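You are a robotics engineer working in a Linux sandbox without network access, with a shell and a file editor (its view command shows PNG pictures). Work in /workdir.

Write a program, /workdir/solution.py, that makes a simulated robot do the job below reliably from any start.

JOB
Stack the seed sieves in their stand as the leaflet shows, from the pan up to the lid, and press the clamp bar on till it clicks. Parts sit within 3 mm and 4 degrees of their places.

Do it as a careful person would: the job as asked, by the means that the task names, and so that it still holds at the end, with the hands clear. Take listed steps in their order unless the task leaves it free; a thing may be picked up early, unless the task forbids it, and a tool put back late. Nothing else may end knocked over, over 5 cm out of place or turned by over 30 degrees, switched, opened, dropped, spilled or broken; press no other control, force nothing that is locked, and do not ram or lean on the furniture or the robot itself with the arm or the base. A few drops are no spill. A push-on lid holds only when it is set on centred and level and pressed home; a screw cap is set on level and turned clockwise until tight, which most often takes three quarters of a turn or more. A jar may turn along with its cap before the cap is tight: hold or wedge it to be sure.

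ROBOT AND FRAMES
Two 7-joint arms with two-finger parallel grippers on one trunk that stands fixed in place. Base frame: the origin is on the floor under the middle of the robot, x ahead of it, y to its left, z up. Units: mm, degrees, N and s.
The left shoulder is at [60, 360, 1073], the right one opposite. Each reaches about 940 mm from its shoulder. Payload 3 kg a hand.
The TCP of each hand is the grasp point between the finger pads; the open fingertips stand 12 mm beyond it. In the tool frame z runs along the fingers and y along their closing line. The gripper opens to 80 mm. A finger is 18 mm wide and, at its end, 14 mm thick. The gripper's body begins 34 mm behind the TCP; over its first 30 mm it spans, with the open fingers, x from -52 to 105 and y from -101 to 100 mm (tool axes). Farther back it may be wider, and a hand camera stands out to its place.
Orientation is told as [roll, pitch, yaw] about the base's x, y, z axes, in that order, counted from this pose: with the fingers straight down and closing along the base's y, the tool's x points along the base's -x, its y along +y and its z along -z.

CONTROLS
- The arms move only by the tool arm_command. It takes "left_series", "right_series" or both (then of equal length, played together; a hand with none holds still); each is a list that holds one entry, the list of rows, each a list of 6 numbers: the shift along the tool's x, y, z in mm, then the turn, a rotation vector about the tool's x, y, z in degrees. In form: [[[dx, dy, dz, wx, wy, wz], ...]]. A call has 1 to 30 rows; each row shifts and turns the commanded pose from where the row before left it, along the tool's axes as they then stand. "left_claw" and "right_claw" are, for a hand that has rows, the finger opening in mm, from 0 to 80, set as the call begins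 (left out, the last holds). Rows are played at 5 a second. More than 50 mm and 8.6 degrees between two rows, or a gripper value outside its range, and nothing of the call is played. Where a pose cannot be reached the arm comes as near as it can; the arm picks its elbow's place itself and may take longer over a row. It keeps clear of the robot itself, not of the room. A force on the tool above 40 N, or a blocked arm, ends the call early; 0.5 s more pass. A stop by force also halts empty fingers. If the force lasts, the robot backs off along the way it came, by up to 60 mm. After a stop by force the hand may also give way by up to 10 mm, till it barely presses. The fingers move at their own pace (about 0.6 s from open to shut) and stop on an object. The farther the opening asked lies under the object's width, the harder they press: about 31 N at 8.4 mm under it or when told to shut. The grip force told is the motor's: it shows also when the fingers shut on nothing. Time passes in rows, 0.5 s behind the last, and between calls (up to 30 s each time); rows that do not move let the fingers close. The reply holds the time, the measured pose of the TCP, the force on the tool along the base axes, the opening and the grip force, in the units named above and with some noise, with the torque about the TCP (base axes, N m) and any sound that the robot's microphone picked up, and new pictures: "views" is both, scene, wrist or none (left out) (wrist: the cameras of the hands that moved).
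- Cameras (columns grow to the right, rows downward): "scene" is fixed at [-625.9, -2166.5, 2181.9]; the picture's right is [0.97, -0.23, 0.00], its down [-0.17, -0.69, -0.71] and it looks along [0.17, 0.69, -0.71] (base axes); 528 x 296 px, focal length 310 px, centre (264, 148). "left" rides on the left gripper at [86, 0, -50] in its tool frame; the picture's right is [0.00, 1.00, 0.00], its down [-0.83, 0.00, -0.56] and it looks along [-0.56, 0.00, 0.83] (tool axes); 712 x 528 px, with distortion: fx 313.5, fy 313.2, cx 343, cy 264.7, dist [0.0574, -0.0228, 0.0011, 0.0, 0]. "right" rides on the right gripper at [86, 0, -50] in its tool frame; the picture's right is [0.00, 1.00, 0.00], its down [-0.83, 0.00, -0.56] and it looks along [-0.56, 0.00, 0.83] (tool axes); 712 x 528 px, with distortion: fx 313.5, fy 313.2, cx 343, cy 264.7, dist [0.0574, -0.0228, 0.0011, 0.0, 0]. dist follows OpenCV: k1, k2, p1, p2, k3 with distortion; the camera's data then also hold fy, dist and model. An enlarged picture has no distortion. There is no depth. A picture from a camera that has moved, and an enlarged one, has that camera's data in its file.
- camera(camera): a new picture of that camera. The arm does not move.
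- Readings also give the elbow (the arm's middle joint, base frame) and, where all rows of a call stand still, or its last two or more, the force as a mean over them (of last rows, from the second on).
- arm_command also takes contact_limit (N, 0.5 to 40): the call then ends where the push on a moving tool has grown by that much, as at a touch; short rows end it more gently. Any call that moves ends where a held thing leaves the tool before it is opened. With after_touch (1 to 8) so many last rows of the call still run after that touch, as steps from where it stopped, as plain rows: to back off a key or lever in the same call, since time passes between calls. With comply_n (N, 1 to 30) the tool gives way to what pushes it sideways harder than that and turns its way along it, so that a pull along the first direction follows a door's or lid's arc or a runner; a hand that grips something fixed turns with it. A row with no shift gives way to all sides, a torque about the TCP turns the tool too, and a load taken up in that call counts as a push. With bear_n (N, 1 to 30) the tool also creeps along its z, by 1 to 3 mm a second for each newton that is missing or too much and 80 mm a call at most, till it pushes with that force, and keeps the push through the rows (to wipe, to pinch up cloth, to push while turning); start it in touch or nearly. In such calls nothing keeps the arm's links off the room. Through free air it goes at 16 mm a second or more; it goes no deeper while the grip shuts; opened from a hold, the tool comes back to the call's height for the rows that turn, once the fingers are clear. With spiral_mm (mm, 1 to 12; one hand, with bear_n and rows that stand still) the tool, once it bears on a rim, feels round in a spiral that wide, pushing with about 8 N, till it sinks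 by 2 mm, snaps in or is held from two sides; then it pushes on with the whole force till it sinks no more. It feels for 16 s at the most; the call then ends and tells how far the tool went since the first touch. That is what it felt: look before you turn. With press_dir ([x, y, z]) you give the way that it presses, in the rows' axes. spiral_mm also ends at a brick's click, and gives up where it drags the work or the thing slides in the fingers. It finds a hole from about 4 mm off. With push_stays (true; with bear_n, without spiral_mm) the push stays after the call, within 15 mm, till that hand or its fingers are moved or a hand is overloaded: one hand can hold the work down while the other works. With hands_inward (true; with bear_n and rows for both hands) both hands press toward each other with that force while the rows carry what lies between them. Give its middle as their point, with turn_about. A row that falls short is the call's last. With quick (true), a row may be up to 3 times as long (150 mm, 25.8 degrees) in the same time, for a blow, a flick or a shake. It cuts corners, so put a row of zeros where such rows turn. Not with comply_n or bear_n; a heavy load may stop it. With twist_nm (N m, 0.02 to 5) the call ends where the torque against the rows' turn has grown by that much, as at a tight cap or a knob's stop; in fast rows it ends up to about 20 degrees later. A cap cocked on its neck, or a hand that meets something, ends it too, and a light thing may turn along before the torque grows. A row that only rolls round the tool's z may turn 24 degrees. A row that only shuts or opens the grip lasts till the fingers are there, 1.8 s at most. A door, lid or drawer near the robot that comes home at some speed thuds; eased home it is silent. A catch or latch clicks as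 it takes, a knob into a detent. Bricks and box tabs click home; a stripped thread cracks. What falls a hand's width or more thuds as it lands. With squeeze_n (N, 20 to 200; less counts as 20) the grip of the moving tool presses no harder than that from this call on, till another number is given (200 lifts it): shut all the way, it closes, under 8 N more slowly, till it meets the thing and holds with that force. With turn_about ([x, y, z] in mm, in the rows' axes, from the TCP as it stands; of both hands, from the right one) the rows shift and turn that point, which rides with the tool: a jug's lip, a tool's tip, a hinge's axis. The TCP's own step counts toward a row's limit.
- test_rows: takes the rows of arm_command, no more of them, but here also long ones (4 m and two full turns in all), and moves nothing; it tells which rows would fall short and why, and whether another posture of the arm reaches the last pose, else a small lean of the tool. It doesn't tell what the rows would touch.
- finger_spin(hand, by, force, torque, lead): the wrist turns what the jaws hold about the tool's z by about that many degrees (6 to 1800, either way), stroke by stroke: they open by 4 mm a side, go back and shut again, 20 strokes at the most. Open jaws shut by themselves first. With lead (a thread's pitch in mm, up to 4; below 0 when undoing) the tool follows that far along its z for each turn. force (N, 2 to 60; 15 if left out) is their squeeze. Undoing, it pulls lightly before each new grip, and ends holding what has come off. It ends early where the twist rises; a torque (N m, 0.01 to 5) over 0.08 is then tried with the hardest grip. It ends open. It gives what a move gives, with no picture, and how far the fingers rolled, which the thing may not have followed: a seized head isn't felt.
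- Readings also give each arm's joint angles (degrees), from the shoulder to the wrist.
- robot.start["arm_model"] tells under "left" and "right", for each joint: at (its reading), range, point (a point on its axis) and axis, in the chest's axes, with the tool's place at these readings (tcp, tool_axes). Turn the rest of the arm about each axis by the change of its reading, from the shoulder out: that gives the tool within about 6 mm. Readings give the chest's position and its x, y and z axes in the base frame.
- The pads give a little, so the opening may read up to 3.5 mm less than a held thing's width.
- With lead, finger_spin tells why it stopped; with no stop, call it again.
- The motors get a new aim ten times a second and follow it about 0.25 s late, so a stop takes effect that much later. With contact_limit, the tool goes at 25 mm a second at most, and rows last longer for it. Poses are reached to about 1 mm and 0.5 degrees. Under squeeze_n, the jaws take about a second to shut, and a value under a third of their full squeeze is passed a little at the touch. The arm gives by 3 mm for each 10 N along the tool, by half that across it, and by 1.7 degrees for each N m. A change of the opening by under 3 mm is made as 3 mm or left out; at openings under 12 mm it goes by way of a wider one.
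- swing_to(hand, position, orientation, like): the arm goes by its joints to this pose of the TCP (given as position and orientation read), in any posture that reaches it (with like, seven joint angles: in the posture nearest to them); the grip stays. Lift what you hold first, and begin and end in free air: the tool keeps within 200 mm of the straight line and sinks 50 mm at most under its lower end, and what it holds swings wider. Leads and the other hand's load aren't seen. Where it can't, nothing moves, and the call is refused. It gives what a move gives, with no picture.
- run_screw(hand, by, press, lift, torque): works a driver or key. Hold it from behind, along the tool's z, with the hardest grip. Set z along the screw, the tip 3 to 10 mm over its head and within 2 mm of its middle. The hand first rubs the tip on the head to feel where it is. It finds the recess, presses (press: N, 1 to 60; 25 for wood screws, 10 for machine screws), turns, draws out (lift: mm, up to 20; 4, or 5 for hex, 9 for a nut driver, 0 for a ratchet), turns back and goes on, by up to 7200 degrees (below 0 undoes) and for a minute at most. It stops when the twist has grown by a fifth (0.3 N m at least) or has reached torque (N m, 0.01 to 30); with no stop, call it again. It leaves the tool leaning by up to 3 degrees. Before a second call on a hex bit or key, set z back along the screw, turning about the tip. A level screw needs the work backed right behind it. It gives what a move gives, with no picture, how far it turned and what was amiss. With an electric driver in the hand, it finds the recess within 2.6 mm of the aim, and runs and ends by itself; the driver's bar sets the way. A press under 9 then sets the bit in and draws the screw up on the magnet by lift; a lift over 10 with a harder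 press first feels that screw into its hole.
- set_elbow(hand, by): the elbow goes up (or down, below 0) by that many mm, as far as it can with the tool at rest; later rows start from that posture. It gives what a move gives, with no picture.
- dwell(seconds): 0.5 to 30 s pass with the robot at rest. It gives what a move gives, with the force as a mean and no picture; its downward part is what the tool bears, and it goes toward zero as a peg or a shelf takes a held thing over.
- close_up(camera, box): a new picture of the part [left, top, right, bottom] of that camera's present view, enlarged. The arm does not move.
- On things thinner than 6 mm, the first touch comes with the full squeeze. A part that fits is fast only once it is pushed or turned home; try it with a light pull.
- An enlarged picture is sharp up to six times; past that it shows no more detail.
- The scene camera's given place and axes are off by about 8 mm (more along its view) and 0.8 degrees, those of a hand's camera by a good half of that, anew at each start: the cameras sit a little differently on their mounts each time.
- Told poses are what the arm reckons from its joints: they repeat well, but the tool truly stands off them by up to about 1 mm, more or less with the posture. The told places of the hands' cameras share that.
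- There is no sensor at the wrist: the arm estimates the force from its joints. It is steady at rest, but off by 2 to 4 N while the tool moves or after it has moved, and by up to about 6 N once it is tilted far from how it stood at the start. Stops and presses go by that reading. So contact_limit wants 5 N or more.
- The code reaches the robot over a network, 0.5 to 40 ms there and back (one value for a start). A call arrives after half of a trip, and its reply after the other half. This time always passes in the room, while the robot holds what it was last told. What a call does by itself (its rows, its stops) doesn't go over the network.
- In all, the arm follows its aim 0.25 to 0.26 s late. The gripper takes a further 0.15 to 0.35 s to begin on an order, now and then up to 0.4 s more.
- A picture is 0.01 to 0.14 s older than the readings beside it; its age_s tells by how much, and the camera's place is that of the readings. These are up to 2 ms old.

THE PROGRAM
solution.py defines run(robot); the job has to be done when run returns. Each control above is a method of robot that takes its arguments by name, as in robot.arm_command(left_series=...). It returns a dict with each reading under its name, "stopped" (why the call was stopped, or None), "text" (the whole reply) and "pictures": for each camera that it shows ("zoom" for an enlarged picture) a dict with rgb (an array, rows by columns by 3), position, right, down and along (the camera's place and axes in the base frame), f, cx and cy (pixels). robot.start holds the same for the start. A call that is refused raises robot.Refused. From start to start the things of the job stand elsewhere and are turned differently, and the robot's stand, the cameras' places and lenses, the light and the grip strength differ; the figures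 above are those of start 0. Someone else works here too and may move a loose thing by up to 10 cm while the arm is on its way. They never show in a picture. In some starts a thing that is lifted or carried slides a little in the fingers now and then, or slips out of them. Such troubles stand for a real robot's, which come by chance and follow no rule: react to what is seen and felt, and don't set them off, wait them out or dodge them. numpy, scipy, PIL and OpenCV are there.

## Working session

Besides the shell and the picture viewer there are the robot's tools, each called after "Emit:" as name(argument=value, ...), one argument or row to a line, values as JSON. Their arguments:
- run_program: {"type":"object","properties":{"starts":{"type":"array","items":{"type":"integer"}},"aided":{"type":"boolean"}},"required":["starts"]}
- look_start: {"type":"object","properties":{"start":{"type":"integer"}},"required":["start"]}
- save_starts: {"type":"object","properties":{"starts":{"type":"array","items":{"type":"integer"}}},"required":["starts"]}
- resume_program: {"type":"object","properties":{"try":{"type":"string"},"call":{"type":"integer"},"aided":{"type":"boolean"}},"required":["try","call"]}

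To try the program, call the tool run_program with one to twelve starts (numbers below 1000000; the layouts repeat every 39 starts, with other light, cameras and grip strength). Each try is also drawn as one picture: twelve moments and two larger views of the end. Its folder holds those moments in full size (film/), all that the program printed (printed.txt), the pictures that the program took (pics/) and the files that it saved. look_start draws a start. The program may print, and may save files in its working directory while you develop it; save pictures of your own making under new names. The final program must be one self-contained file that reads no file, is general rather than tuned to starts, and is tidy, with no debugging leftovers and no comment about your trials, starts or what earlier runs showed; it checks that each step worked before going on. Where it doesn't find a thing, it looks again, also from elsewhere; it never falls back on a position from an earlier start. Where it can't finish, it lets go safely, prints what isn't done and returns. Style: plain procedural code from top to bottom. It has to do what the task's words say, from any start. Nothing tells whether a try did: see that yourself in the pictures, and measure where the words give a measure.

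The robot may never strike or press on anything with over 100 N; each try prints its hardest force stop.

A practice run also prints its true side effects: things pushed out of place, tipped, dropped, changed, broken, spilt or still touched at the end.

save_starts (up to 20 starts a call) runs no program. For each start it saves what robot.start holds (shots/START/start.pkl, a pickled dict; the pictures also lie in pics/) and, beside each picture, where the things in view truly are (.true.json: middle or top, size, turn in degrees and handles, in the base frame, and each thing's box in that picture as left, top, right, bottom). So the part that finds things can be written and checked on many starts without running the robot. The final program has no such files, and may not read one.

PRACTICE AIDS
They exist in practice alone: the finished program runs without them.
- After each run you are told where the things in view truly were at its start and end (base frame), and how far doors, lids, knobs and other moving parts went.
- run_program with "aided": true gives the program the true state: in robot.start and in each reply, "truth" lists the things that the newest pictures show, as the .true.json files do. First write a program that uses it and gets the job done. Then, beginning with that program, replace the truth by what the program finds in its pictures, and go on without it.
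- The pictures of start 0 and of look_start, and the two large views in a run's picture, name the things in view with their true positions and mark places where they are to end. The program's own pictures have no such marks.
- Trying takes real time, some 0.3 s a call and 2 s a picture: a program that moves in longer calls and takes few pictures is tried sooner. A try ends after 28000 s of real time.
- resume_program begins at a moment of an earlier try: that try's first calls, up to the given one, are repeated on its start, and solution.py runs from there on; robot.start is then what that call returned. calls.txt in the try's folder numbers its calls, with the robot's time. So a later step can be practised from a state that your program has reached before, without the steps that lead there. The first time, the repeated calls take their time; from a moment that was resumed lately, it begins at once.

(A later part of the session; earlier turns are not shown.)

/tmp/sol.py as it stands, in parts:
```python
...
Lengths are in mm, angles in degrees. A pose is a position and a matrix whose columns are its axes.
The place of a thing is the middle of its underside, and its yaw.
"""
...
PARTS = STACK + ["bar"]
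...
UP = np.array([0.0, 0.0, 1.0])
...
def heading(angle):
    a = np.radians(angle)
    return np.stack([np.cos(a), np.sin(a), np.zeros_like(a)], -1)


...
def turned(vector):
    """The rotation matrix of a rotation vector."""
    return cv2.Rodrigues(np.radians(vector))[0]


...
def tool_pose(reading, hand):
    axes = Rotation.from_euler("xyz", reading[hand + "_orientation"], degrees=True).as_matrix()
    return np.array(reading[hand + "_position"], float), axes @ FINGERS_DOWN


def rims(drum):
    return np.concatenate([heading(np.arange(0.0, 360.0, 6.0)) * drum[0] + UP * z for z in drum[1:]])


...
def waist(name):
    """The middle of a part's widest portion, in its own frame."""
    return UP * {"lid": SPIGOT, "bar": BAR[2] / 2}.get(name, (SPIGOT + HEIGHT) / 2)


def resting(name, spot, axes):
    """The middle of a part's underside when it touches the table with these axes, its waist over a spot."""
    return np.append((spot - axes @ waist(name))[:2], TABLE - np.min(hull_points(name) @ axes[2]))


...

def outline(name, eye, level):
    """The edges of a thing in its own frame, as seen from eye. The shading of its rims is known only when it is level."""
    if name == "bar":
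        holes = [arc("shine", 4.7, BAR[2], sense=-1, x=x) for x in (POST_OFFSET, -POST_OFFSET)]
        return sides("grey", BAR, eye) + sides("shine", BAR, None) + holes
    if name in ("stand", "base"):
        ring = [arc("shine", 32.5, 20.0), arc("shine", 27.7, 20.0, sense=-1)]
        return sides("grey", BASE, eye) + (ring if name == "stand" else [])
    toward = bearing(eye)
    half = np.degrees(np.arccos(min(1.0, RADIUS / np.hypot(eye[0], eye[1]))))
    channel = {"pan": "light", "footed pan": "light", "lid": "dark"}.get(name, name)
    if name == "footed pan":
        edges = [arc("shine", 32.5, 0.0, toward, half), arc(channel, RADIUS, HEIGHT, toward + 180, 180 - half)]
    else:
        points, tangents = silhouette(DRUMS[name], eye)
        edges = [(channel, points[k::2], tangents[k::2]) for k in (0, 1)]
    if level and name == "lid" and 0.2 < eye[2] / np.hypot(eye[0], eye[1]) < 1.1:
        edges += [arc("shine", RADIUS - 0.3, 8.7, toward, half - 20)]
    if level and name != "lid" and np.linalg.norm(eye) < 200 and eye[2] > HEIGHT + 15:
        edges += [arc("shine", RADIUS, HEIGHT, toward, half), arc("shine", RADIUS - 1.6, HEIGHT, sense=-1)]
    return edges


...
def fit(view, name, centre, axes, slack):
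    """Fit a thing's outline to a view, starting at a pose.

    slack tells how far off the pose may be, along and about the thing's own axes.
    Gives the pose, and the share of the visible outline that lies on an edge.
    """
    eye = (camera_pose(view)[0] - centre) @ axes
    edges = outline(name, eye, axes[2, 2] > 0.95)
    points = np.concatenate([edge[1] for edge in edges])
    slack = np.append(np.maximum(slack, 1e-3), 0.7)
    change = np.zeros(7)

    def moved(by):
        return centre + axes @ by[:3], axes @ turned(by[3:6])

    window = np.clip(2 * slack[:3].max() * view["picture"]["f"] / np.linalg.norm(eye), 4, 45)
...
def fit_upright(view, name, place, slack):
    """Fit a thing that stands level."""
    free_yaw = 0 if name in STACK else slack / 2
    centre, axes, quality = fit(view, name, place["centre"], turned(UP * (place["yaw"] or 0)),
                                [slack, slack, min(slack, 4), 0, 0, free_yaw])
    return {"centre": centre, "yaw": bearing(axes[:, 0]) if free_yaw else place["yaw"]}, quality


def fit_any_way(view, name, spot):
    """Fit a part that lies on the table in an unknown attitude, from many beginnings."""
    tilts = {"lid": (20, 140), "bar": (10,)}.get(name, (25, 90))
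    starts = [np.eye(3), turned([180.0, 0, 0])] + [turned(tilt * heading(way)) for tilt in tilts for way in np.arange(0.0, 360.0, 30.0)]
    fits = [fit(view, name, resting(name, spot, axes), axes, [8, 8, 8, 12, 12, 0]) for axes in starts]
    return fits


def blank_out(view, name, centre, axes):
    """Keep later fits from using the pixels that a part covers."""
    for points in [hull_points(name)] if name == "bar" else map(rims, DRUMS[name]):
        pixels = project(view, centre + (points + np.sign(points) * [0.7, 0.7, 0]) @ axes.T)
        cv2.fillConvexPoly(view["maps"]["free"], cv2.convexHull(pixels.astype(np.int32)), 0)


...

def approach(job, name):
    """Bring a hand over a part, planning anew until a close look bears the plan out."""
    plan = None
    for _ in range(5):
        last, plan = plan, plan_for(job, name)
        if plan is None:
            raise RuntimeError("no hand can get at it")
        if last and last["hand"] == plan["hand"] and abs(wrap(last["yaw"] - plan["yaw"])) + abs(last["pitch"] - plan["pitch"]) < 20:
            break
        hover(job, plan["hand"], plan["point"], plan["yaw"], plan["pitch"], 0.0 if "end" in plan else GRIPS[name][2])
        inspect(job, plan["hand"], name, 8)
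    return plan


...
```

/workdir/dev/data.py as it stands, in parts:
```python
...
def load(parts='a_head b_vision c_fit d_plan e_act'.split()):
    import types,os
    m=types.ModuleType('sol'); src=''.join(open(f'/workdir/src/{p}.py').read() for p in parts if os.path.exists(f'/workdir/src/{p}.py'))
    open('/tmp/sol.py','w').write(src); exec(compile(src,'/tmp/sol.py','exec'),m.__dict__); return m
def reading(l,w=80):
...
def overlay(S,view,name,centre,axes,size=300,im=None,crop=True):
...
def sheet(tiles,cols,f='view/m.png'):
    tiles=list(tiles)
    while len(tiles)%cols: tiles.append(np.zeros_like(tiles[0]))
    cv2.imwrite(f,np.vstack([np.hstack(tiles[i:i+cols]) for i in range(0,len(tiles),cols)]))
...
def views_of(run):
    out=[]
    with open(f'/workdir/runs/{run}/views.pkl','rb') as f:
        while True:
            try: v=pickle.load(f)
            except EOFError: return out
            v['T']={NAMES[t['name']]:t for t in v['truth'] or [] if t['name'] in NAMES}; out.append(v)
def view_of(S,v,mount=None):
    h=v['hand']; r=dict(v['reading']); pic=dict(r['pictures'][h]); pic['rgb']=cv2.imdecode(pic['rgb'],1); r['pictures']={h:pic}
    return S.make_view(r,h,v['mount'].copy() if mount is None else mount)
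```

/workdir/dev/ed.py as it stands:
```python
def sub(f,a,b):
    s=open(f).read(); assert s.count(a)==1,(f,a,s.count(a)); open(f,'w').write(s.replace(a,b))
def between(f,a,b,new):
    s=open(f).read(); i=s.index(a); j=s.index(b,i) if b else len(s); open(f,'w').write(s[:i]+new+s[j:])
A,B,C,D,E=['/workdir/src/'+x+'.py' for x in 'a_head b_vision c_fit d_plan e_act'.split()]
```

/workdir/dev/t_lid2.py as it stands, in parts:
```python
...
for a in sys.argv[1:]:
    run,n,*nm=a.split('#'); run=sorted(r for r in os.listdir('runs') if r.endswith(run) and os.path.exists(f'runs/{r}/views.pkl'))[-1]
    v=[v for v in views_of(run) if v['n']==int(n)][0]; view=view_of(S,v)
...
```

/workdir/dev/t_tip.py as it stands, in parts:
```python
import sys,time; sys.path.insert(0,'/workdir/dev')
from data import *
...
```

View /workdir/view/m.png

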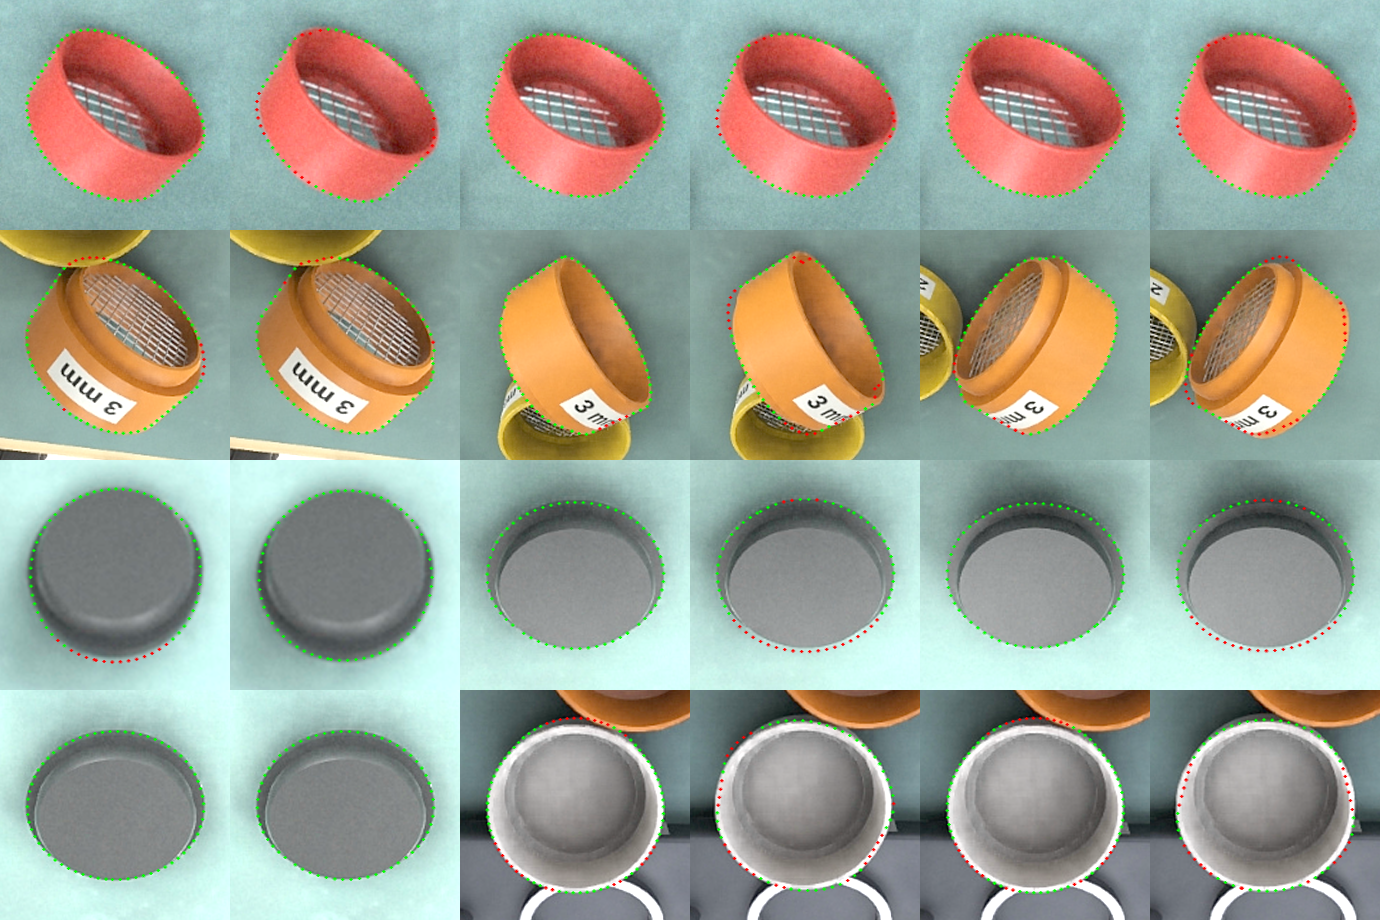

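```bash
cd /workdir; cat dev/judge.py; python3 dev/judge.py 018; grep -n -e aim -e touch_down -e SEATED -e held runs/018_start151/log.txt | cut -c1-200 | head -60
```

```text
"""Summary of the logs of a batch."""
import sys,glob,re
for d in sorted(sum([glob.glob(f'/workdir/runs/{p}*') for p in sys.argv[1:]],[])):
    try: L=open(d+'/log.txt').read().split('\n')
    except OSError: continue
    print(d.split('/')[-1], L[-2][:12])
    for i,l in enumerate(L):
        if re.search(r'!! (next_move|put_back|not seated)|blocked|REFUSED|passed its limit|Error|thud|fall',l) or (re.search('PLAN .*(end=|None)',l)): print('    ',re.sub(r' elbow.*','',l)[:200])
018_start116 1117.2 END
       94.3 !! next_move it is not where it was
      172.6 !! next_move it is not where it was
      254.0 !! next_move it is not where it was
      332.6 !! next_move it is not where it was
      408.6 !! next_move it is not where it was
      486.8 !! next_move it is not where it was
      568.4 !! next_move it is not where it was
      651.5 !! next_move it is not where it was
      732.0 !! next_move it is not where it was
      812.5 !! next_move it is not where it was
      890.7 !! next_move it is not where it was
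      966.8 !! next_move it is not where it was
     1111.8 !! next_move it is not where it was
018_start117  544.3 END
       53.6 !! next_move it is not where it was
      434.5 PLAN bar {hand=right yaw=144.01 pitch=24.00 point=[873.9 -245.3 758.1] end=[856.1 -248.1 758.1]} 2.41
      452.6 PLAN bar {hand=right yaw=144.02 pitch=24.00 point=[873.4 -245.0 758.1] end=[855.6 -247.8 758.1]} 2.10
018_start118  759.3 END
      123.7 !! next_move it is not where it was
      442.9 !! next_move it slipped out of the fingers
      596.5       #253 l 12  -> [689.4 121.3 1039.6] [-0.2 0.1 -0.1] F [0.1 -3.8 0.5] w 0.00 stopped in row 12 (left hand): the held thing left the tool; the commanded pose is now the thud
      599.4 !! next_move it slipped out of the fingers
018_start119  591.8 END
      177.3 !! not seated green {centre=[583.7 -51.9 794.9] yaw=None label=186.00 sharpness=0.37}
      402.9 PLAN bar {hand=left yaw=133.29 pitch=0.00 point=[445.9 -113.8 755.5] end=[427.9 -113.3 755.5]} 2.34
      423.1 PLAN bar {hand=left yaw=133.19 pitch=0.00 point=[445.9 -114.3 755.5] end=[427.9 -113.8 755.5]} 2.45
      460.4       #231 swing r -> [283.5 -108.4 1043.9] [0.0 30.1 178.0] J (57 -46 1 168 -35 47 -98) w 80.10 stopped (right hand): the arm was blocked (forearm on something outside); the commanded po 
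      474.4 !! next_move something is in the arm's way
      580.6       #278 l 28 {contact_limit=32.00} -> [581.1 -49.1 920.1] [0.1 -0.3 -89.7] F [2.9 1.2 2.0] w 21.60 stopped in row 24 (left hand): the force on the tool passed its limit at 40 N (the reading 
018_start120 1242.3 END
       54.5 !! next_move it is not where it was
      177.5 !! not seated blue {centre=[307.9 -7.6 775.0] yaw=None label=194.00 sharpness=0.96}
      186.9 !! next_move the hand has no room to seat it
      269.1 !! not seated blue {centre=[307.7 -9.2 774.4] yaw=None label=195.00 sharpness=0.27}
      275.9 !! next_move the hand has no room to seat it
      357.0 !! not seated blue {centre=[307.6 -9.0 774.4] yaw=None label=195.00 sharpness=0.27}
      363.2 !! next_move the hand has no room to seat it
      441.8 !! not seated blue {centre=[307.5 -8.6 774.6] yaw=None label=194.00 sharpness=0.28}
      448.5 !! next_move the hand has no room to seat it
      528.3 !! not seated blue {centre=[307.7 -7.6 774.6] yaw=None label=195.00 sharpness=0.28}
      535.0 !! next_move the hand has no room to seat it
      616.5 !! not seated blue {centre=[307.3 -7.4 774.6] yaw=None label=194.00 sharpness=0.27}
      623.2 !! next_move the hand has no room to seat it
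      703.3 !! not seated blue {centre=[307.7 -7.8 774.5] yaw=None label=195.00 sharpness=0.27}
      710.1 !! next_move the hand has no room to seat it
      791.4 !! not seated blue {centre=[308.0 -7.4 774.3] yaw=None label=195.00 sharpness=0.28}
      798.1 !! next_move the hand has no room to seat it
      875.7 !! not seated blue {centre=[308.2 -7.3 774.6] yaw=None label=195.00 sharpness=0.30}
      882.7 !! next_move the hand has no room to seat it
      958.1 !! not seated blue {centre=[308.1 -7.0 774.4] yaw=None label=195.00 sharpness=0.28}
      965.1 !! next_move the hand has no room to seat it
     1047.1 !! not seated blue {centre=[308.4 -7.2 774.3] yaw=None label=195.00 sharpness=0.27}
     1053.9 !! next_move the hand has no room to seat it
     1137.7 !! not seated blue {centre=[308.0 -6.9 774.4] yaw=None label=195.00 sharpness=0.28}
     1144.4 !! next_move the hand has no room to seat it
     1224.8 !! not seated blue {centre=[307.5 -6.9 773.9] yaw=None label=195.00 sharpness=0.28}
     1231.5 !! next_move the hand has no room to seat it
018_start121  584.3 END
       54.7 !! next_move it is not where it was
      395.1       #169 swing r -> [434.7 63.6 1041.0] [0.3 0.3 109.4] J (48 5 1 117 0 59 -60) w 23.60 stopped (right hand): the held thing left the tool; the commanded pose is now the measured thud
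      396.6 !! next_move it slipped out of the fingers
018_start122  782.5 END
      484.6 !! next_move it slipped out of the fingers
      557.5 PLAN bar {hand=right yaw=285.92 pitch=0.00 point=[666.0 -165.9 755.5] end=[658.3 -139.0 755.5]} 1.69
      580.1 PLAN bar {hand=right yaw=285.90 pitch=0.00 point=[666.1 -165.6 755.5] end=[658.5 -138.7 755.5]} 1.94
      647.8 !! next_move it slipped out of the fingers
018_start123  539.6 END
       98.0 !! next_move it is not where it was
018_start124  531.9 END
      394.9 PLAN bar {hand=right yaw=84.15 pitch=0.00 point=[553.8 -81.1 755.5] end=[555.7 -63.2 755.5]} 2.09
      412.8 !! next_move it is not where it was
018_start125  608.2 END
      336.9       #150 r 12  -> [739.9 -118.2 963.6] [0.1 10.2 -167.7] F [-0.2 0.4 0.2] w 44.50 stopped in row 9 (right hand): the held thing left the tool; the commanded pose is now the thud
      339.1 !! next_move it slipped out of the fingers
018_start128  869.8 END
      366.0 !! next_move it is not where it was
      522.3 PLAN bar {hand=right yaw=290.40 pitch=0.00 point=[412.5 -206.5 755.5] end=[439.5 -199.0 755.5]} 66.35
      567.3 PLAN bar {hand=right yaw=290.45 pitch=0.00 point=[412.1 -206.0 755.5] end=[439.1 -198.5 755.5]} 70.96
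      751.6       #273 l 12  -> [360.6 60.6 952.5] [0.0 0.0 14.5] F [-0.5 -1.1 -0.3] w 0.00 stopped in row 9 (left hand): the held thing left the tool; the commanded pose is now the  thud
      753.8 !! next_move it slipped out of the fingers
018_start151  583.8 END
      238.0 REFUSED swing_to it found no way there; nothing moved
      345.0 !! not seated orange {centre=[573.3 -68.1 837.9] yaw=None label=181.00 sharpness=0.93}
      384.1 !! next_move it slipped out of the fingers
60:  71.5    held {name=pan centre=[0.2 0.3 23.8] seen=True} err[-1.4 0.2 0.7] true yaw -31.0 tilt 0
69:  79.8    held {name=pan centre=[0.4 0.4 24.0] seen=True} err[-1.4 -0.1 0.4] true yaw -31.0 tilt 0
71:  79.8    aim [571.1 -68.5 754.0] err[-0.9 0.5 14.0] true yaw -93.0 tilt 0 consensus err[-0.1 0.3 0.0] true yaw -93.0 tilt 0
74:  83.5 touch_down left 0.32
79:  85.7 SEATED pan {centre=[570.0 -67.5 752.8] yaw=None}
110: 122.4    held {name=blue centre=[1.1 -0.3 23.5] label=125.00 sharpness=3.85 seen=True} err[0.1 -0.4 0.9] true yaw -92.0 tilt 0
120: 129.9    held {name=blue centre=[1.2 -0.0 23.7] label=125.00 sharpness=6.46 seen=True} err[-1.1 0.1 0.5] true yaw -92.0 tilt 0
122: 129.9    aim [571.9 -68.7 775.0] err[-0.1 0.3 35.0] true yaw -93.0 tilt 0 consensus err[0.2 0.3 0.0] true yaw -93.0 tilt 0
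128: 135.8 touch_down left 0.75
134: 138.1 SEATED blue {centre=[572.1 -68.2 774.5] yaw=None label=178.00 sharpness=0.54}
165: 173.5    held {name=green centre=[0.7 0.3 23.0] label=231.00 sharpness=5.48 seen=True} err[-0.5 0.8 0.9] true yaw -95.0 tilt 0
175: 180.3    held {name=green centre=[0.6 -0.3 23.0] label=231.00 sharpness=9.69 seen=True} err[-1.2 0.6 1.4] true yaw -95.0 tilt 1
178: 180.3    aim [571.9 -68.7 796.0] err[-0.1 0.3 56.0] true yaw -93.0 tilt 0 consensus err[0.1 0.4 0.0] true yaw -93.0 tilt 0
182: 184.6 touch_down left 0.78
188: 186.9 SEATED green {centre=[573.0 -69.8 795.4] yaw=None label=177.00 sharpness=0.69}
215: 256.9 touch_down left -0.30
252: 296.4    held {name=yellow centre=[1.2 -0.1 23.4] label=141.00 sharpness=7.73 seen=True} err[-1.4 0.3 1.1] true yaw -90.0 tilt 0
262: 302.4    held {name=yellow centre=[1.3 -0.3 23.5] label=141.00 sharpness=13.77 seen=True} err[-1.1 0.1 0.8] true yaw -90.0 tilt 0
265: 302.4    aim [572.8 -68.7 817.0] err[0.8 0.3 77.0] true yaw -93.0 tilt 0 consensus err[0.1 0.3 0.0] true yaw -93.0 tilt 0
268: 306.0 touch_down left 0.63
274: 308.3 SEATED yellow {centre=[573.9 -69.0 816.6] yaw=None label=178.00 sharpness=0.91}
305: 334.1    held {name=orange centre=[0.8 -0.3 24.1] label=141.00 sharpness=7.64 seen=True} err[-0.8 0.1 0.7] true yaw -91.0 tilt 0
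315: 339.1    held {name=orange centre=[0.8 -0.2 24.0] label=141.00 sharpness=13.53 seen=True} err[-0.5 -0.5 0.2] true yaw -91.0 tilt 0
318: 339.1    aim [573.2 -68.5 838.0] err[1.2 0.5 98.0] true yaw -93.0 tilt 0 consensus err[0.1 0.3 0.0] true yaw -93.0 tilt 0
321: 342.7 touch_down left 0.64
340: 351.8    held {name=orange centre=[0.1 0.2 24.6] label=145.00 sharpness=6.28 seen=True} err[-1.4 0.1 3.4] true yaw -87.0 tilt 0
343: 351.8    aim [572.6 -68.2 838.0] err[0.6 0.8 98.0] true yaw -93.0 tilt 0 consensus err[0.1 0.3 0.0] true yaw -93.0 tilt 0
348: 357.2 touch_down left 3.51
357: 358.4    held {name=orange centre=[-0.1 -0.1 27.2] label=145.00 sharpness=11.87 seen=True} err[-1.4 -0.5 0.9] true yaw -91.0 tilt 1
360: 358.4    aim [573.1 -68.1 838.0] err[1.1 0.9 98.0] true yaw -93.0 tilt 0 consensus err[0.1 0.3 0.0] true yaw -93.0 tilt 0
369: 359.3    held {name=orange centre=[-0.1 -0.2 27.4] label=145.00 sharpness=17.41 seen=True} err[-0.5 -0.1 0.4] true yaw -91.0 tilt 0
372: 359.3    aim [573.2 -68.1 838.0] err[1.2 0.9 98.0] true yaw -93.0 tilt 0 consensus err[0.1 0.3 0.0] true yaw -93.0 tilt 0
374: 362.1 touch_down left 0.39
380: 364.5 SEATED orange {centre=[574.9 -67.1 837.7] yaw=None label=177.00 sharpness=0.83}
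401: 382.5       #167 r 12  -> [700.5 105.0 858.6] [-0.4 -0.1 57.8] F [0.3 0.3 0.4] w 0.00 stopped in row 5 (right hand): the held thing left the tool; the commanded pose is now the  elbow (320 -176 1
456: 447.3    held {name=red centre=[1.1 0.3 23.2] label=148.00 sharpness=5.96 seen=True} err[-0.5 0.1 0.8] true yaw -84.0 tilt 0
466: 451.6    held {name=red centre=[1.5 0.4 22.8] label=148.00 sharpness=12.34 seen=True} err[-0.5 0.2 0.7] true yaw -84.0 tilt 0
469: 451.6    aim [574.7 -67.3 859.0] err[2.7 1.7 119.0] true yaw -93.0 tilt 0 consensus err[0.8 0.1 0.0] true yaw -93.0 tilt 0
480: 454.2    held {name=red centre=[1.1 0.2 23.0] label=148.00 sharpness=18.68 seen=True} err[-0.6 -0.2 0.6] true yaw -91.0 tilt 0
483: 454.2    aim [573.8 -68.0 859.0] err[1.8 1.0 119.0] true yaw -93.0 tilt 0 consensus err[0.8 0.1 0.0] true yaw -93.0 tilt 0
489: 460.1 touch_down left 0.80
495: 462.3 SEATED red {centre=[574.8 -67.9 858.3] yaw=None label=177.00 sharpness=0.74}
523: 489.3    held {name=lid centre=[-0.4 0.2 25.7] seen=True} err[0.3 0.5 -0.7] true yaw -33.0 tilt 0
532: 492.6    held {name=lid centre=[-0.6 -0.1 25.6] seen=True} err[0.4 0.7 -0.1] true yaw -33.0 tilt 0
535: 492.6    aim [574.3 -68.0 880.0] err[2.3 1.0 140.0] true yaw -93.0 tilt 0 consensus err[0.9 0.2 0.0] true yaw -93.0 tilt 0
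538: 496.3 touch_down left -0.34
543: 498.5 SEATED lid {centre=[574.3 -68.2 879.8] yaw=None}
566: 538.5 touch_down left -0.10
595: 565.1    held {name=bar centre=[0.2 -0.4 15.3] seen=True} err[-0.4 0.0 0.5] true yaw -92.0 tilt 0
604: 567.3    held {name=bar centre=[-0.1 -0.4 15.5] seen=True} err[-0.6 -0.4 0.6] true yaw -92.0 tilt 0
606: 567.3    aim [572.2 -69.1 907.0] err[0.2 -0.1 167.0] true yaw -93.0 tilt 0 consensus err[0.7 -0.0 0.0] true yaw -93.0 tilt 0
609: 572.0 touch_down left -2.68
```

```bash
cd /workdir; PYTHONPATH=dev python3 - <<'E'
from ed import *
# ---- fitting
sub(C,'''def outline(name, eye, level):
    """The edges of a thing in its own frame, as seen from eye. The shading of its rims is known only when it is level."""''','''def outline(name, eye, level):
    """The edges of a thing in its own frame, as seen from eye. The shading of its rims counts only if it is known to be level."""''')
sub(C,'edges = outline(name, eye, axes[2, 2] > 0.95)','edges = outline(name, eye, slack[3] < 10)')
between(C,'def fit_any_way','def blank_out','''def fit_any_way(views, name, place):
    """Fit a part that may have fallen, from many attitudes. It is likeliest to be upright, and to rest on the table."""
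    tilts = (20, 140) if name == "lid" else (25, 90)
    turns = [[0.0, 10, 0], [0.0, -10, 0]] if name == "bar" else [[180.0, 0, 0]] + [
        tilt * heading(way) for tilt in tilts for way in np.arange(0.0, 360.0, 30.0)]
    spot, fits = place["centre"] + axes_of(place) @ waist(name), []
    for turn in [np.zeros(3)] + turns:
        axes = turned(UP * (place["yaw"] or 0)) @ turned(turn)
        centre, merit = resting(name, spot, axes), 0.0
        for view in views:
            centre, axes, quality = fit(view, name, centre, axes, [8, 8, 8, 12, 12, 4 * (name == "bar")])
            gap = centre[2] - resting(name, spot, axes)[2]
            merit += quality - max(-gap / 25, min(gap / 50, 0.2)) + 0.15 * is_level(axes)
        fits.append((centre, axes, merit / len(views)))
    return max(fits, key=lambda found: found[2])


''')
sub(A,'def rims(drum)','''def is_level(axes, within=7.0):
    return axes[2, 2] > np.cos(np.radians(within))


def axes_of(place):
    return place["axes"] if "axes" in place else turned(UP * (place["yaw"] or 0))


def rims(drum)''')
sub(A,'The place of a thing is the middle of its underside, and its yaw.','The place of a thing is the middle of its underside and its yaw; if it is not level, also its axes.')
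E
cat > dev/t_any.py <<'E'
import sys,os,time; sys.path.insert(0,'/workdir/dev')
from data import *
from multiprocessing import Pool
S=load(); np.set_printoptions(precision=2,suppress=True,linewidth=220)
src=open('/tmp/sol.py').read(); i=src.index('def fit_any_way'); j=src.index('def blank_out')
exec(src[i:j].replace('fit_any_way','all_ways').replace('return max(fits, key=lambda found: found[2])','return sorted(fits,key=lambda f:-f[2])'),S.__dict__)
def one(run):
    out=[]
    for v in views_of(run):
        if 'approach' not in v['by']: continue
        n=S.PARTS[min(7,len(v['seated']))]
        p=S.tool_pose(v['reading'],v['hand'])[0]
        n=min((k for k in v['places'] if k in S.PARTS and k not in v['seated']),key=lambda k:np.linalg.norm((v['places'][k]['centre']-p)[:2])-(40 if k==n else 0))
        pl=v['places'][n]; t=v['T'].get(n)
        F=S.all_ways([view_of(S,v)],n,pl); c,a,m=F[0]
        other=[f for f in F if f[1][:,2]@a[:,2]<.97]
        out.append(dict(run=run,n=v['n'],name=n,off=99 if t is None else np.linalg.norm(np.array(t['centre'][:2])-pl['centre'][:2]),tilt=-1 if t is None else t['tilt'],est=np.degrees(np.arccos(min(1,a[2,2]))),m=m,z=c[2]-740,
            err=99 if t is None else np.linalg.norm((c+a[:,2]*13.5*(n!='bar'))[:2]-t['centre'][:2]),second=other[0][2] if other else 0,st=np.degrees(np.arccos(other[0][1][2,2])) if other else 0))
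    return out
runs=[r for r in sorted(os.listdir('runs')) if r.startswith(tuple(sys.argv[1:])) and os.path.exists(f'runs/{r}/views.pkl')]
with Pool(2) as p: R=sum(p.map(one,runs,1),[])
pickle.dump(R,open('/tmp/any.pkl','wb'))
f=lambda r:' '.join(f'{k}={x:.2f}' if isinstance(x,float) else f'{x}' for k,x in r.items())
for kind in ('pan','lid','bar','s'):
    L=[r for r in R if r['tilt']<3 and r['off']<6 and (r['name']==kind or kind=='s' and r['name'] in S.SIEVES)]
    print(kind,len(L),'merit',np.percentile([r['m'] for r in L],[0,5,50]),'est tilt',np.percentile([r['est'] for r in L],[50,95,100]),'margin',np.percentile([r['m']-r['second'] for r in L],[0,5,50]),'z',np.percentile([r['z'] for r in L],[0,50,100]),'err',np.percentile([r['err'] for r in L],[50,95,100]))
    for r in L:
        if r['est']>6 or r['m']<.8 or r['m']-r['second']<.08: print('   ',f(r))
print('moved or tipped')
for r in R:
    if (r['tilt']>=3 or r['off']>=6) and r['m']>.45: print('   ',f(r))
print(np.sort([r['m'] for r in R if r['off']>=6 and r['err']>5]))
E
time python3 dev/t_any.py 014 015 016 018
```

```text
pan 43 merit [0.88 0.95 1.13] est tilt [0.27 0.62 0.89] margin [0.03 0.16 0.25] z [-3.59  0.66  2.82] err [1.57 2.53 2.8 ]
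    016_start109 21 pan off=2.42 0 est=0.50 m=0.88 z=-3.59 err=2.80 second=0.85 st=178.97
lid 38 merit [1.07 1.1  1.13] est tilt [2.4  3.61 3.72] margin [0.42 0.43 0.51] z [0.21 1.04 2.46] err [1.05 1.81 2.67]
bar 70 merit [0.53 0.89 1.06] est tilt [0.41 2.41 9.16] margin [0.3  0.47 1.04] z [-2.9  -0.19  4.31] err [0.69 2.13 8.44]
    014_start90 208 bar off=0.47 0 est=9.16 m=0.53 z=-2.90 err=4.85 0 0
    018_start119 210 bar off=0.64 0 est=0.74 m=0.71 z=0.34 err=8.44 second=-0.01 st=22.41
    018_start124 190 bar off=1.08 0 est=0.16 m=0.69 z=0.02 err=0.89 0 0
    018_start151 251 bar off=1.00 0 est=7.10 m=0.90 z=4.31 err=2.03 0 0
s 289 merit [0.81 0.87 1.04] est tilt [  1.12 174.34 178.35] margin [0.01 0.04 0.24] z [-4.06 -0.   31.16] err [0.82 2.13 4.13]
    014_start90 44 blue off=1.74 0 est=4.81 m=0.96 z=-1.37 err=0.88 second=0.90 st=176.71
    014_start90 60 blue off=1.00 0 est=1.44 m=0.84 z=0.44 err=3.92 second=0.82 st=177.52
    014_start91 91 blue off=0.76 0 est=1.09 m=1.00 z=-1.43 err=1.11 second=0.92 st=177.22
    015_start100 43 blue off=0.63 0 est=176.62 m=0.82 z=28.02 err=1.44 second=0.78 st=3.65
    015_start103 44 blue off=1.53 0 est=0.90 m=0.90 z=-2.48 err=1.66 second=0.84 st=175.77
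    015_start93 167 orange off=0.36 0 est=0.74 m=0.85 z=-0.39 err=0.79 second=0.81 st=177.50
    015_start95 67 blue off=0.74 0 est=171.23 m=0.87 z=30.68 err=0.70 second=0.72 st=8.64
    015_start95 77 blue off=0.45 0 est=172.13 m=0.88 z=30.42 err=0.93 second=0.86 st=6.79
    015_start95 87 blue off=0.11 0 est=172.23 m=0.91 z=31.16 err=0.53 second=0.75 st=7.41
    015_start95 109 blue off=0.39 0 est=177.38 m=0.92 z=28.73 err=1.70 second=0.89 st=2.93
    015_start96 43 blue off=1.45 0 est=1.63 m=0.84 z=-3.00 err=1.54 second=0.82 st=178.14
    015_start96 137 blue off=1.00 0 est=176.60 m=0.85 z=28.45 err=1.31 second=0.80 st=1.54
    015_start96 173 blue off=1.31 0 est=1.39 m=0.85 z=0.94 err=3.61 second=0.82 st=175.71
    015_start97 92 green off=0.22 0 est=1.59 m=0.92 z=-2.44 err=0.55 second=0.85 st=176.41
    015_start98 58 blue off=0.00 0 est=2.62 m=0.84 z=-3.64 err=1.15 second=0.80 st=175.97
    015_start98 87 blue off=0.46 0 est=176.29 m=0.87 z=29.03 err=1.90 second=0.85 st=2.51
    016_start104 62 green off=1.66 0 est=178.35 m=0.82 z=28.55 err=1.58 second=0.81 st=3.08
    016_start105 138 orange off=2.24 0 est=177.79 m=0.86 z=28.85 err=1.22 second=0.79 st=3.58
    016_start106 44 blue off=1.47 0 est=177.02 m=0.91 z=27.98 err=3.16 second=0.88 st=1.96
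    016_start110 103 blue off=2.02 0 est=178.27 m=0.88 z=28.12 err=2.97 second=0.77 st=1.90
    016_start110 119 blue off=1.00 0 est=177.24 m=0.87 z=28.33 err=4.13 second=0.78 st=3.71
    016_start110 204 orange off=2.07 0 est=5.14 m=0.83 z=-4.06 err=2.41 second=0.81 st=177.91
    016_start111 84 blue off=1.41 0 est=175.95 m=0.90 z=27.89 err=1.61 second=0.80 st=4.91
    016_start111 89 blue off=1.64 0 est=177.34 m=0.89 z=28.52 err=0.16 second=0.80 st=2.51
    016_start114 46 blue off=0.61 0 est=1.61 m=0.96 z=-3.46 err=1.19 second=0.95 st=178.54
    016_start114 62 blue off=1.00 0 est=177.98 m=0.89 z=28.12 err=3.86 second=0.84 st=1.29
    016_start115 194 red off=1.32 0 est=6.14 m=0.92 z=-0.57 err=0.21 second=0.86 st=173.28
    018_start120 61 blue off=0.45 0 est=177.16 m=0.89 z=29.26 err=1.25 second=0.87 st=2.12
    018_start121 86 green off=1.38 0 est=177.91 m=0.85 z=28.25 err=2.48 second=0.84 st=5.65
    018_start121 163 orange off=1.41 0 est=175.75 m=0.89 z=28.84 err=1.06 second=0.85 st=3.59
    018_start122 43 blue off=0.20 0 est=1.84 m=0.81 z=0.70 err=3.04 second=0.79 st=175.09
    018_start125 124 orange off=0.11 0 est=3.36 m=0.96 z=-0.73 err=0.34 second=0.88 st=174.19
    018_start151 41 blue off=0.46 0 est=0.37 m=0.90 z=-2.86 err=2.35 second=0.82 st=176.68
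moved or tipped
    015_start95 168 yellow off=24.93 0 est=1.65 m=1.13 z=1.77 err=16.06 second=0.87 st=178.24
    015_start96 314 red off=12.59 90 est=90.54 m=0.99 z=29.84 err=0.64 second=0.78 st=84.11
    015_start96 335 red off=13.55 90 est=90.56 m=0.99 z=29.69 err=0.40 second=0.86 st=83.77
    015_start96 356 red off=13.13 90 est=90.64 m=0.99 z=29.69 err=0.61 second=0.86 st=83.58
    015_start96 377 red off=13.15 90 est=90.54 m=0.99 z=29.91 err=0.45 second=0.88 st=83.75
    015_start96 398 red off=12.77 90 est=90.71 m=0.99 z=29.59 err=0.66 second=0.89 st=83.29
    015_start96 431 red off=12.68 90 est=90.56 m=0.99 z=29.93 err=0.58 second=0.85 st=83.67
    015_start96 452 red off=12.48 90 est=90.51 m=1.00 z=29.44 err=0.56 second=0.86 st=83.79
    015_start96 485 red off=12.53 90 est=90.40 m=0.99 z=29.68 err=0.46 second=0.91 st=83.74
    015_start96 506 red off=12.08 90 est=90.55 m=0.99 z=29.76 err=0.37 second=0.92 st=83.59
    015_start96 527 red off=12.40 90 est=90.53 m=0.99 z=29.77 err=0.61 second=0.87 st=83.93
    015_start96 560 red off=12.69 90 est=90.53 m=0.99 z=29.75 err=0.31 second=0.88 st=83.92
    015_start96 593 red off=12.19 90 est=90.77 m=0.98 z=30.12 err=0.32 second=0.84 st=83.05
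    015_start96 626 red off=12.10 90 est=90.49 m=0.99 z=29.74 err=0.35 second=0.88 st=83.66
    016_start109 51 pan off=1.22 19 est=21.32 m=0.65 z=7.38 err=3.03 second=0.60 st=22.56
    016_start109 72 pan off=1.21 19 est=21.33 m=0.63 z=7.19 err=2.90 second=0.56 st=23.65
    016_start109 93 pan off=1.02 19 est=21.63 m=0.67 z=7.31 err=2.39 second=0.61 st=22.81
    016_start109 114 pan off=1.17 19 est=21.20 m=0.63 z=6.99 err=2.02 second=0.57 st=22.80
    016_start109 135 pan off=1.06 19 est=21.27 m=0.62 z=7.18 err=2.13 second=0.58 st=22.29
    016_start109 156 pan off=1.05 19 est=21.32 m=0.66 z=7.02 err=1.73 second=0.60 st=22.36
    016_start109 177 pan off=0.98 19 est=21.15 m=0.63 z=7.15 err=1.68 second=0.59 st=23.10
    016_start109 198 pan off=1.05 19 est=21.69 m=0.61 z=7.04 err=1.55 second=0.57 st=24.20
    016_start109 219 pan off=0.77 19 est=22.11 m=0.64 z=7.09 err=1.51 second=0.55 st=2.73
    016_start109 240 pan off=0.90 19 est=21.08 m=0.62 z=7.02 err=1.10 second=0.59 st=23.22
    016_start109 261 pan off=0.78 19 est=22.14 m=0.61 z=7.02 err=1.33 second=0.53 st=22.89
    016_start109 282 pan off=0.92 19 est=20.83 m=0.68 z=7.21 err=1.08 second=0.56 st=21.86
    016_start109 303 pan off=0.75 19 est=22.09 m=0.60 z=6.71 err=1.15 second=0.57 st=22.61
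[0.07 0.13 0.15 0.15 0.15 0.15 0.15 0.28 1.13]
real	1m40.271s
user	3m10.837s
sys	0m5.621s
```

```bash
cd /workdir; cat > /tmp/v.py <<'E'
import sys,os; sys.path.insert(0,'/workdir/dev')
from data import *
S=load(); tiles=[]
for run,n,nm in [('015_start95',67,'blue'),('016_start110',103,'blue'),('018_start121',163,'orange'),('014_start90',208,'bar'),('018_start119',210,'bar'),('018_start151',251,'bar')]:
    v=[v for v in views_of(run) if v['n']==n][0]; view=view_of(S,v)
    c,a,m=S.fit_any_way([view],nm,v['places'][nm]); tiles.append(overlay(S,view,nm,c,a,250))
    f,q=S.fit_upright(view,nm,v['places'][nm],8); tiles.append(overlay(S,view,nm,f['centre'],S.axes_of(f),250)); print(run,m,q,f)
    w=dict(view,picture=dict(view['picture'],rgb=np.dstack([view['maps'].get(nm,view['maps']['grey'])*255]*3))); tiles.append(overlay(S,w,nm,f['centre'],S.axes_of(f),250))
sheet(tiles,6)
E
python3 /tmp/v.py
```

```text
015_start95 0.8744813223424988 0.8319110853381197 {'centre': array([ 573.98007062, -143.18411525,  738.43892875]), 'yaw': None}
016_start110 0.8782166390723185 0.8239529245556929 {'centre': array([ 661.00335422, -128.0390234 ,  738.21470997]), 'yaw': None}
018_start121 0.8861978039698404 0.8343497611009157 {'centre': array([358.91674328,  91.27934293, 738.35788637]), 'yaw': None}
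014_start90 0.5275072595638303 0.6502820012862219 {'centre': array([ 403.53465234, -132.01357541,  739.03262504]), 'yaw': np.float64(90.35728480513986)}
018_start119 0.7097366691168494 0.7024579377336934 {'centre': array([ 347.51173836, -114.80356079,  740.08983699]), 'yaw': np.float64(-1.805893921988706)}
018_start151 0.8968760635752463 0.8245922803878784 {'centre': array([389.94198297,  29.55901188, 739.60987227]), 'yaw': np.float64(-169.4825844913942)}
```

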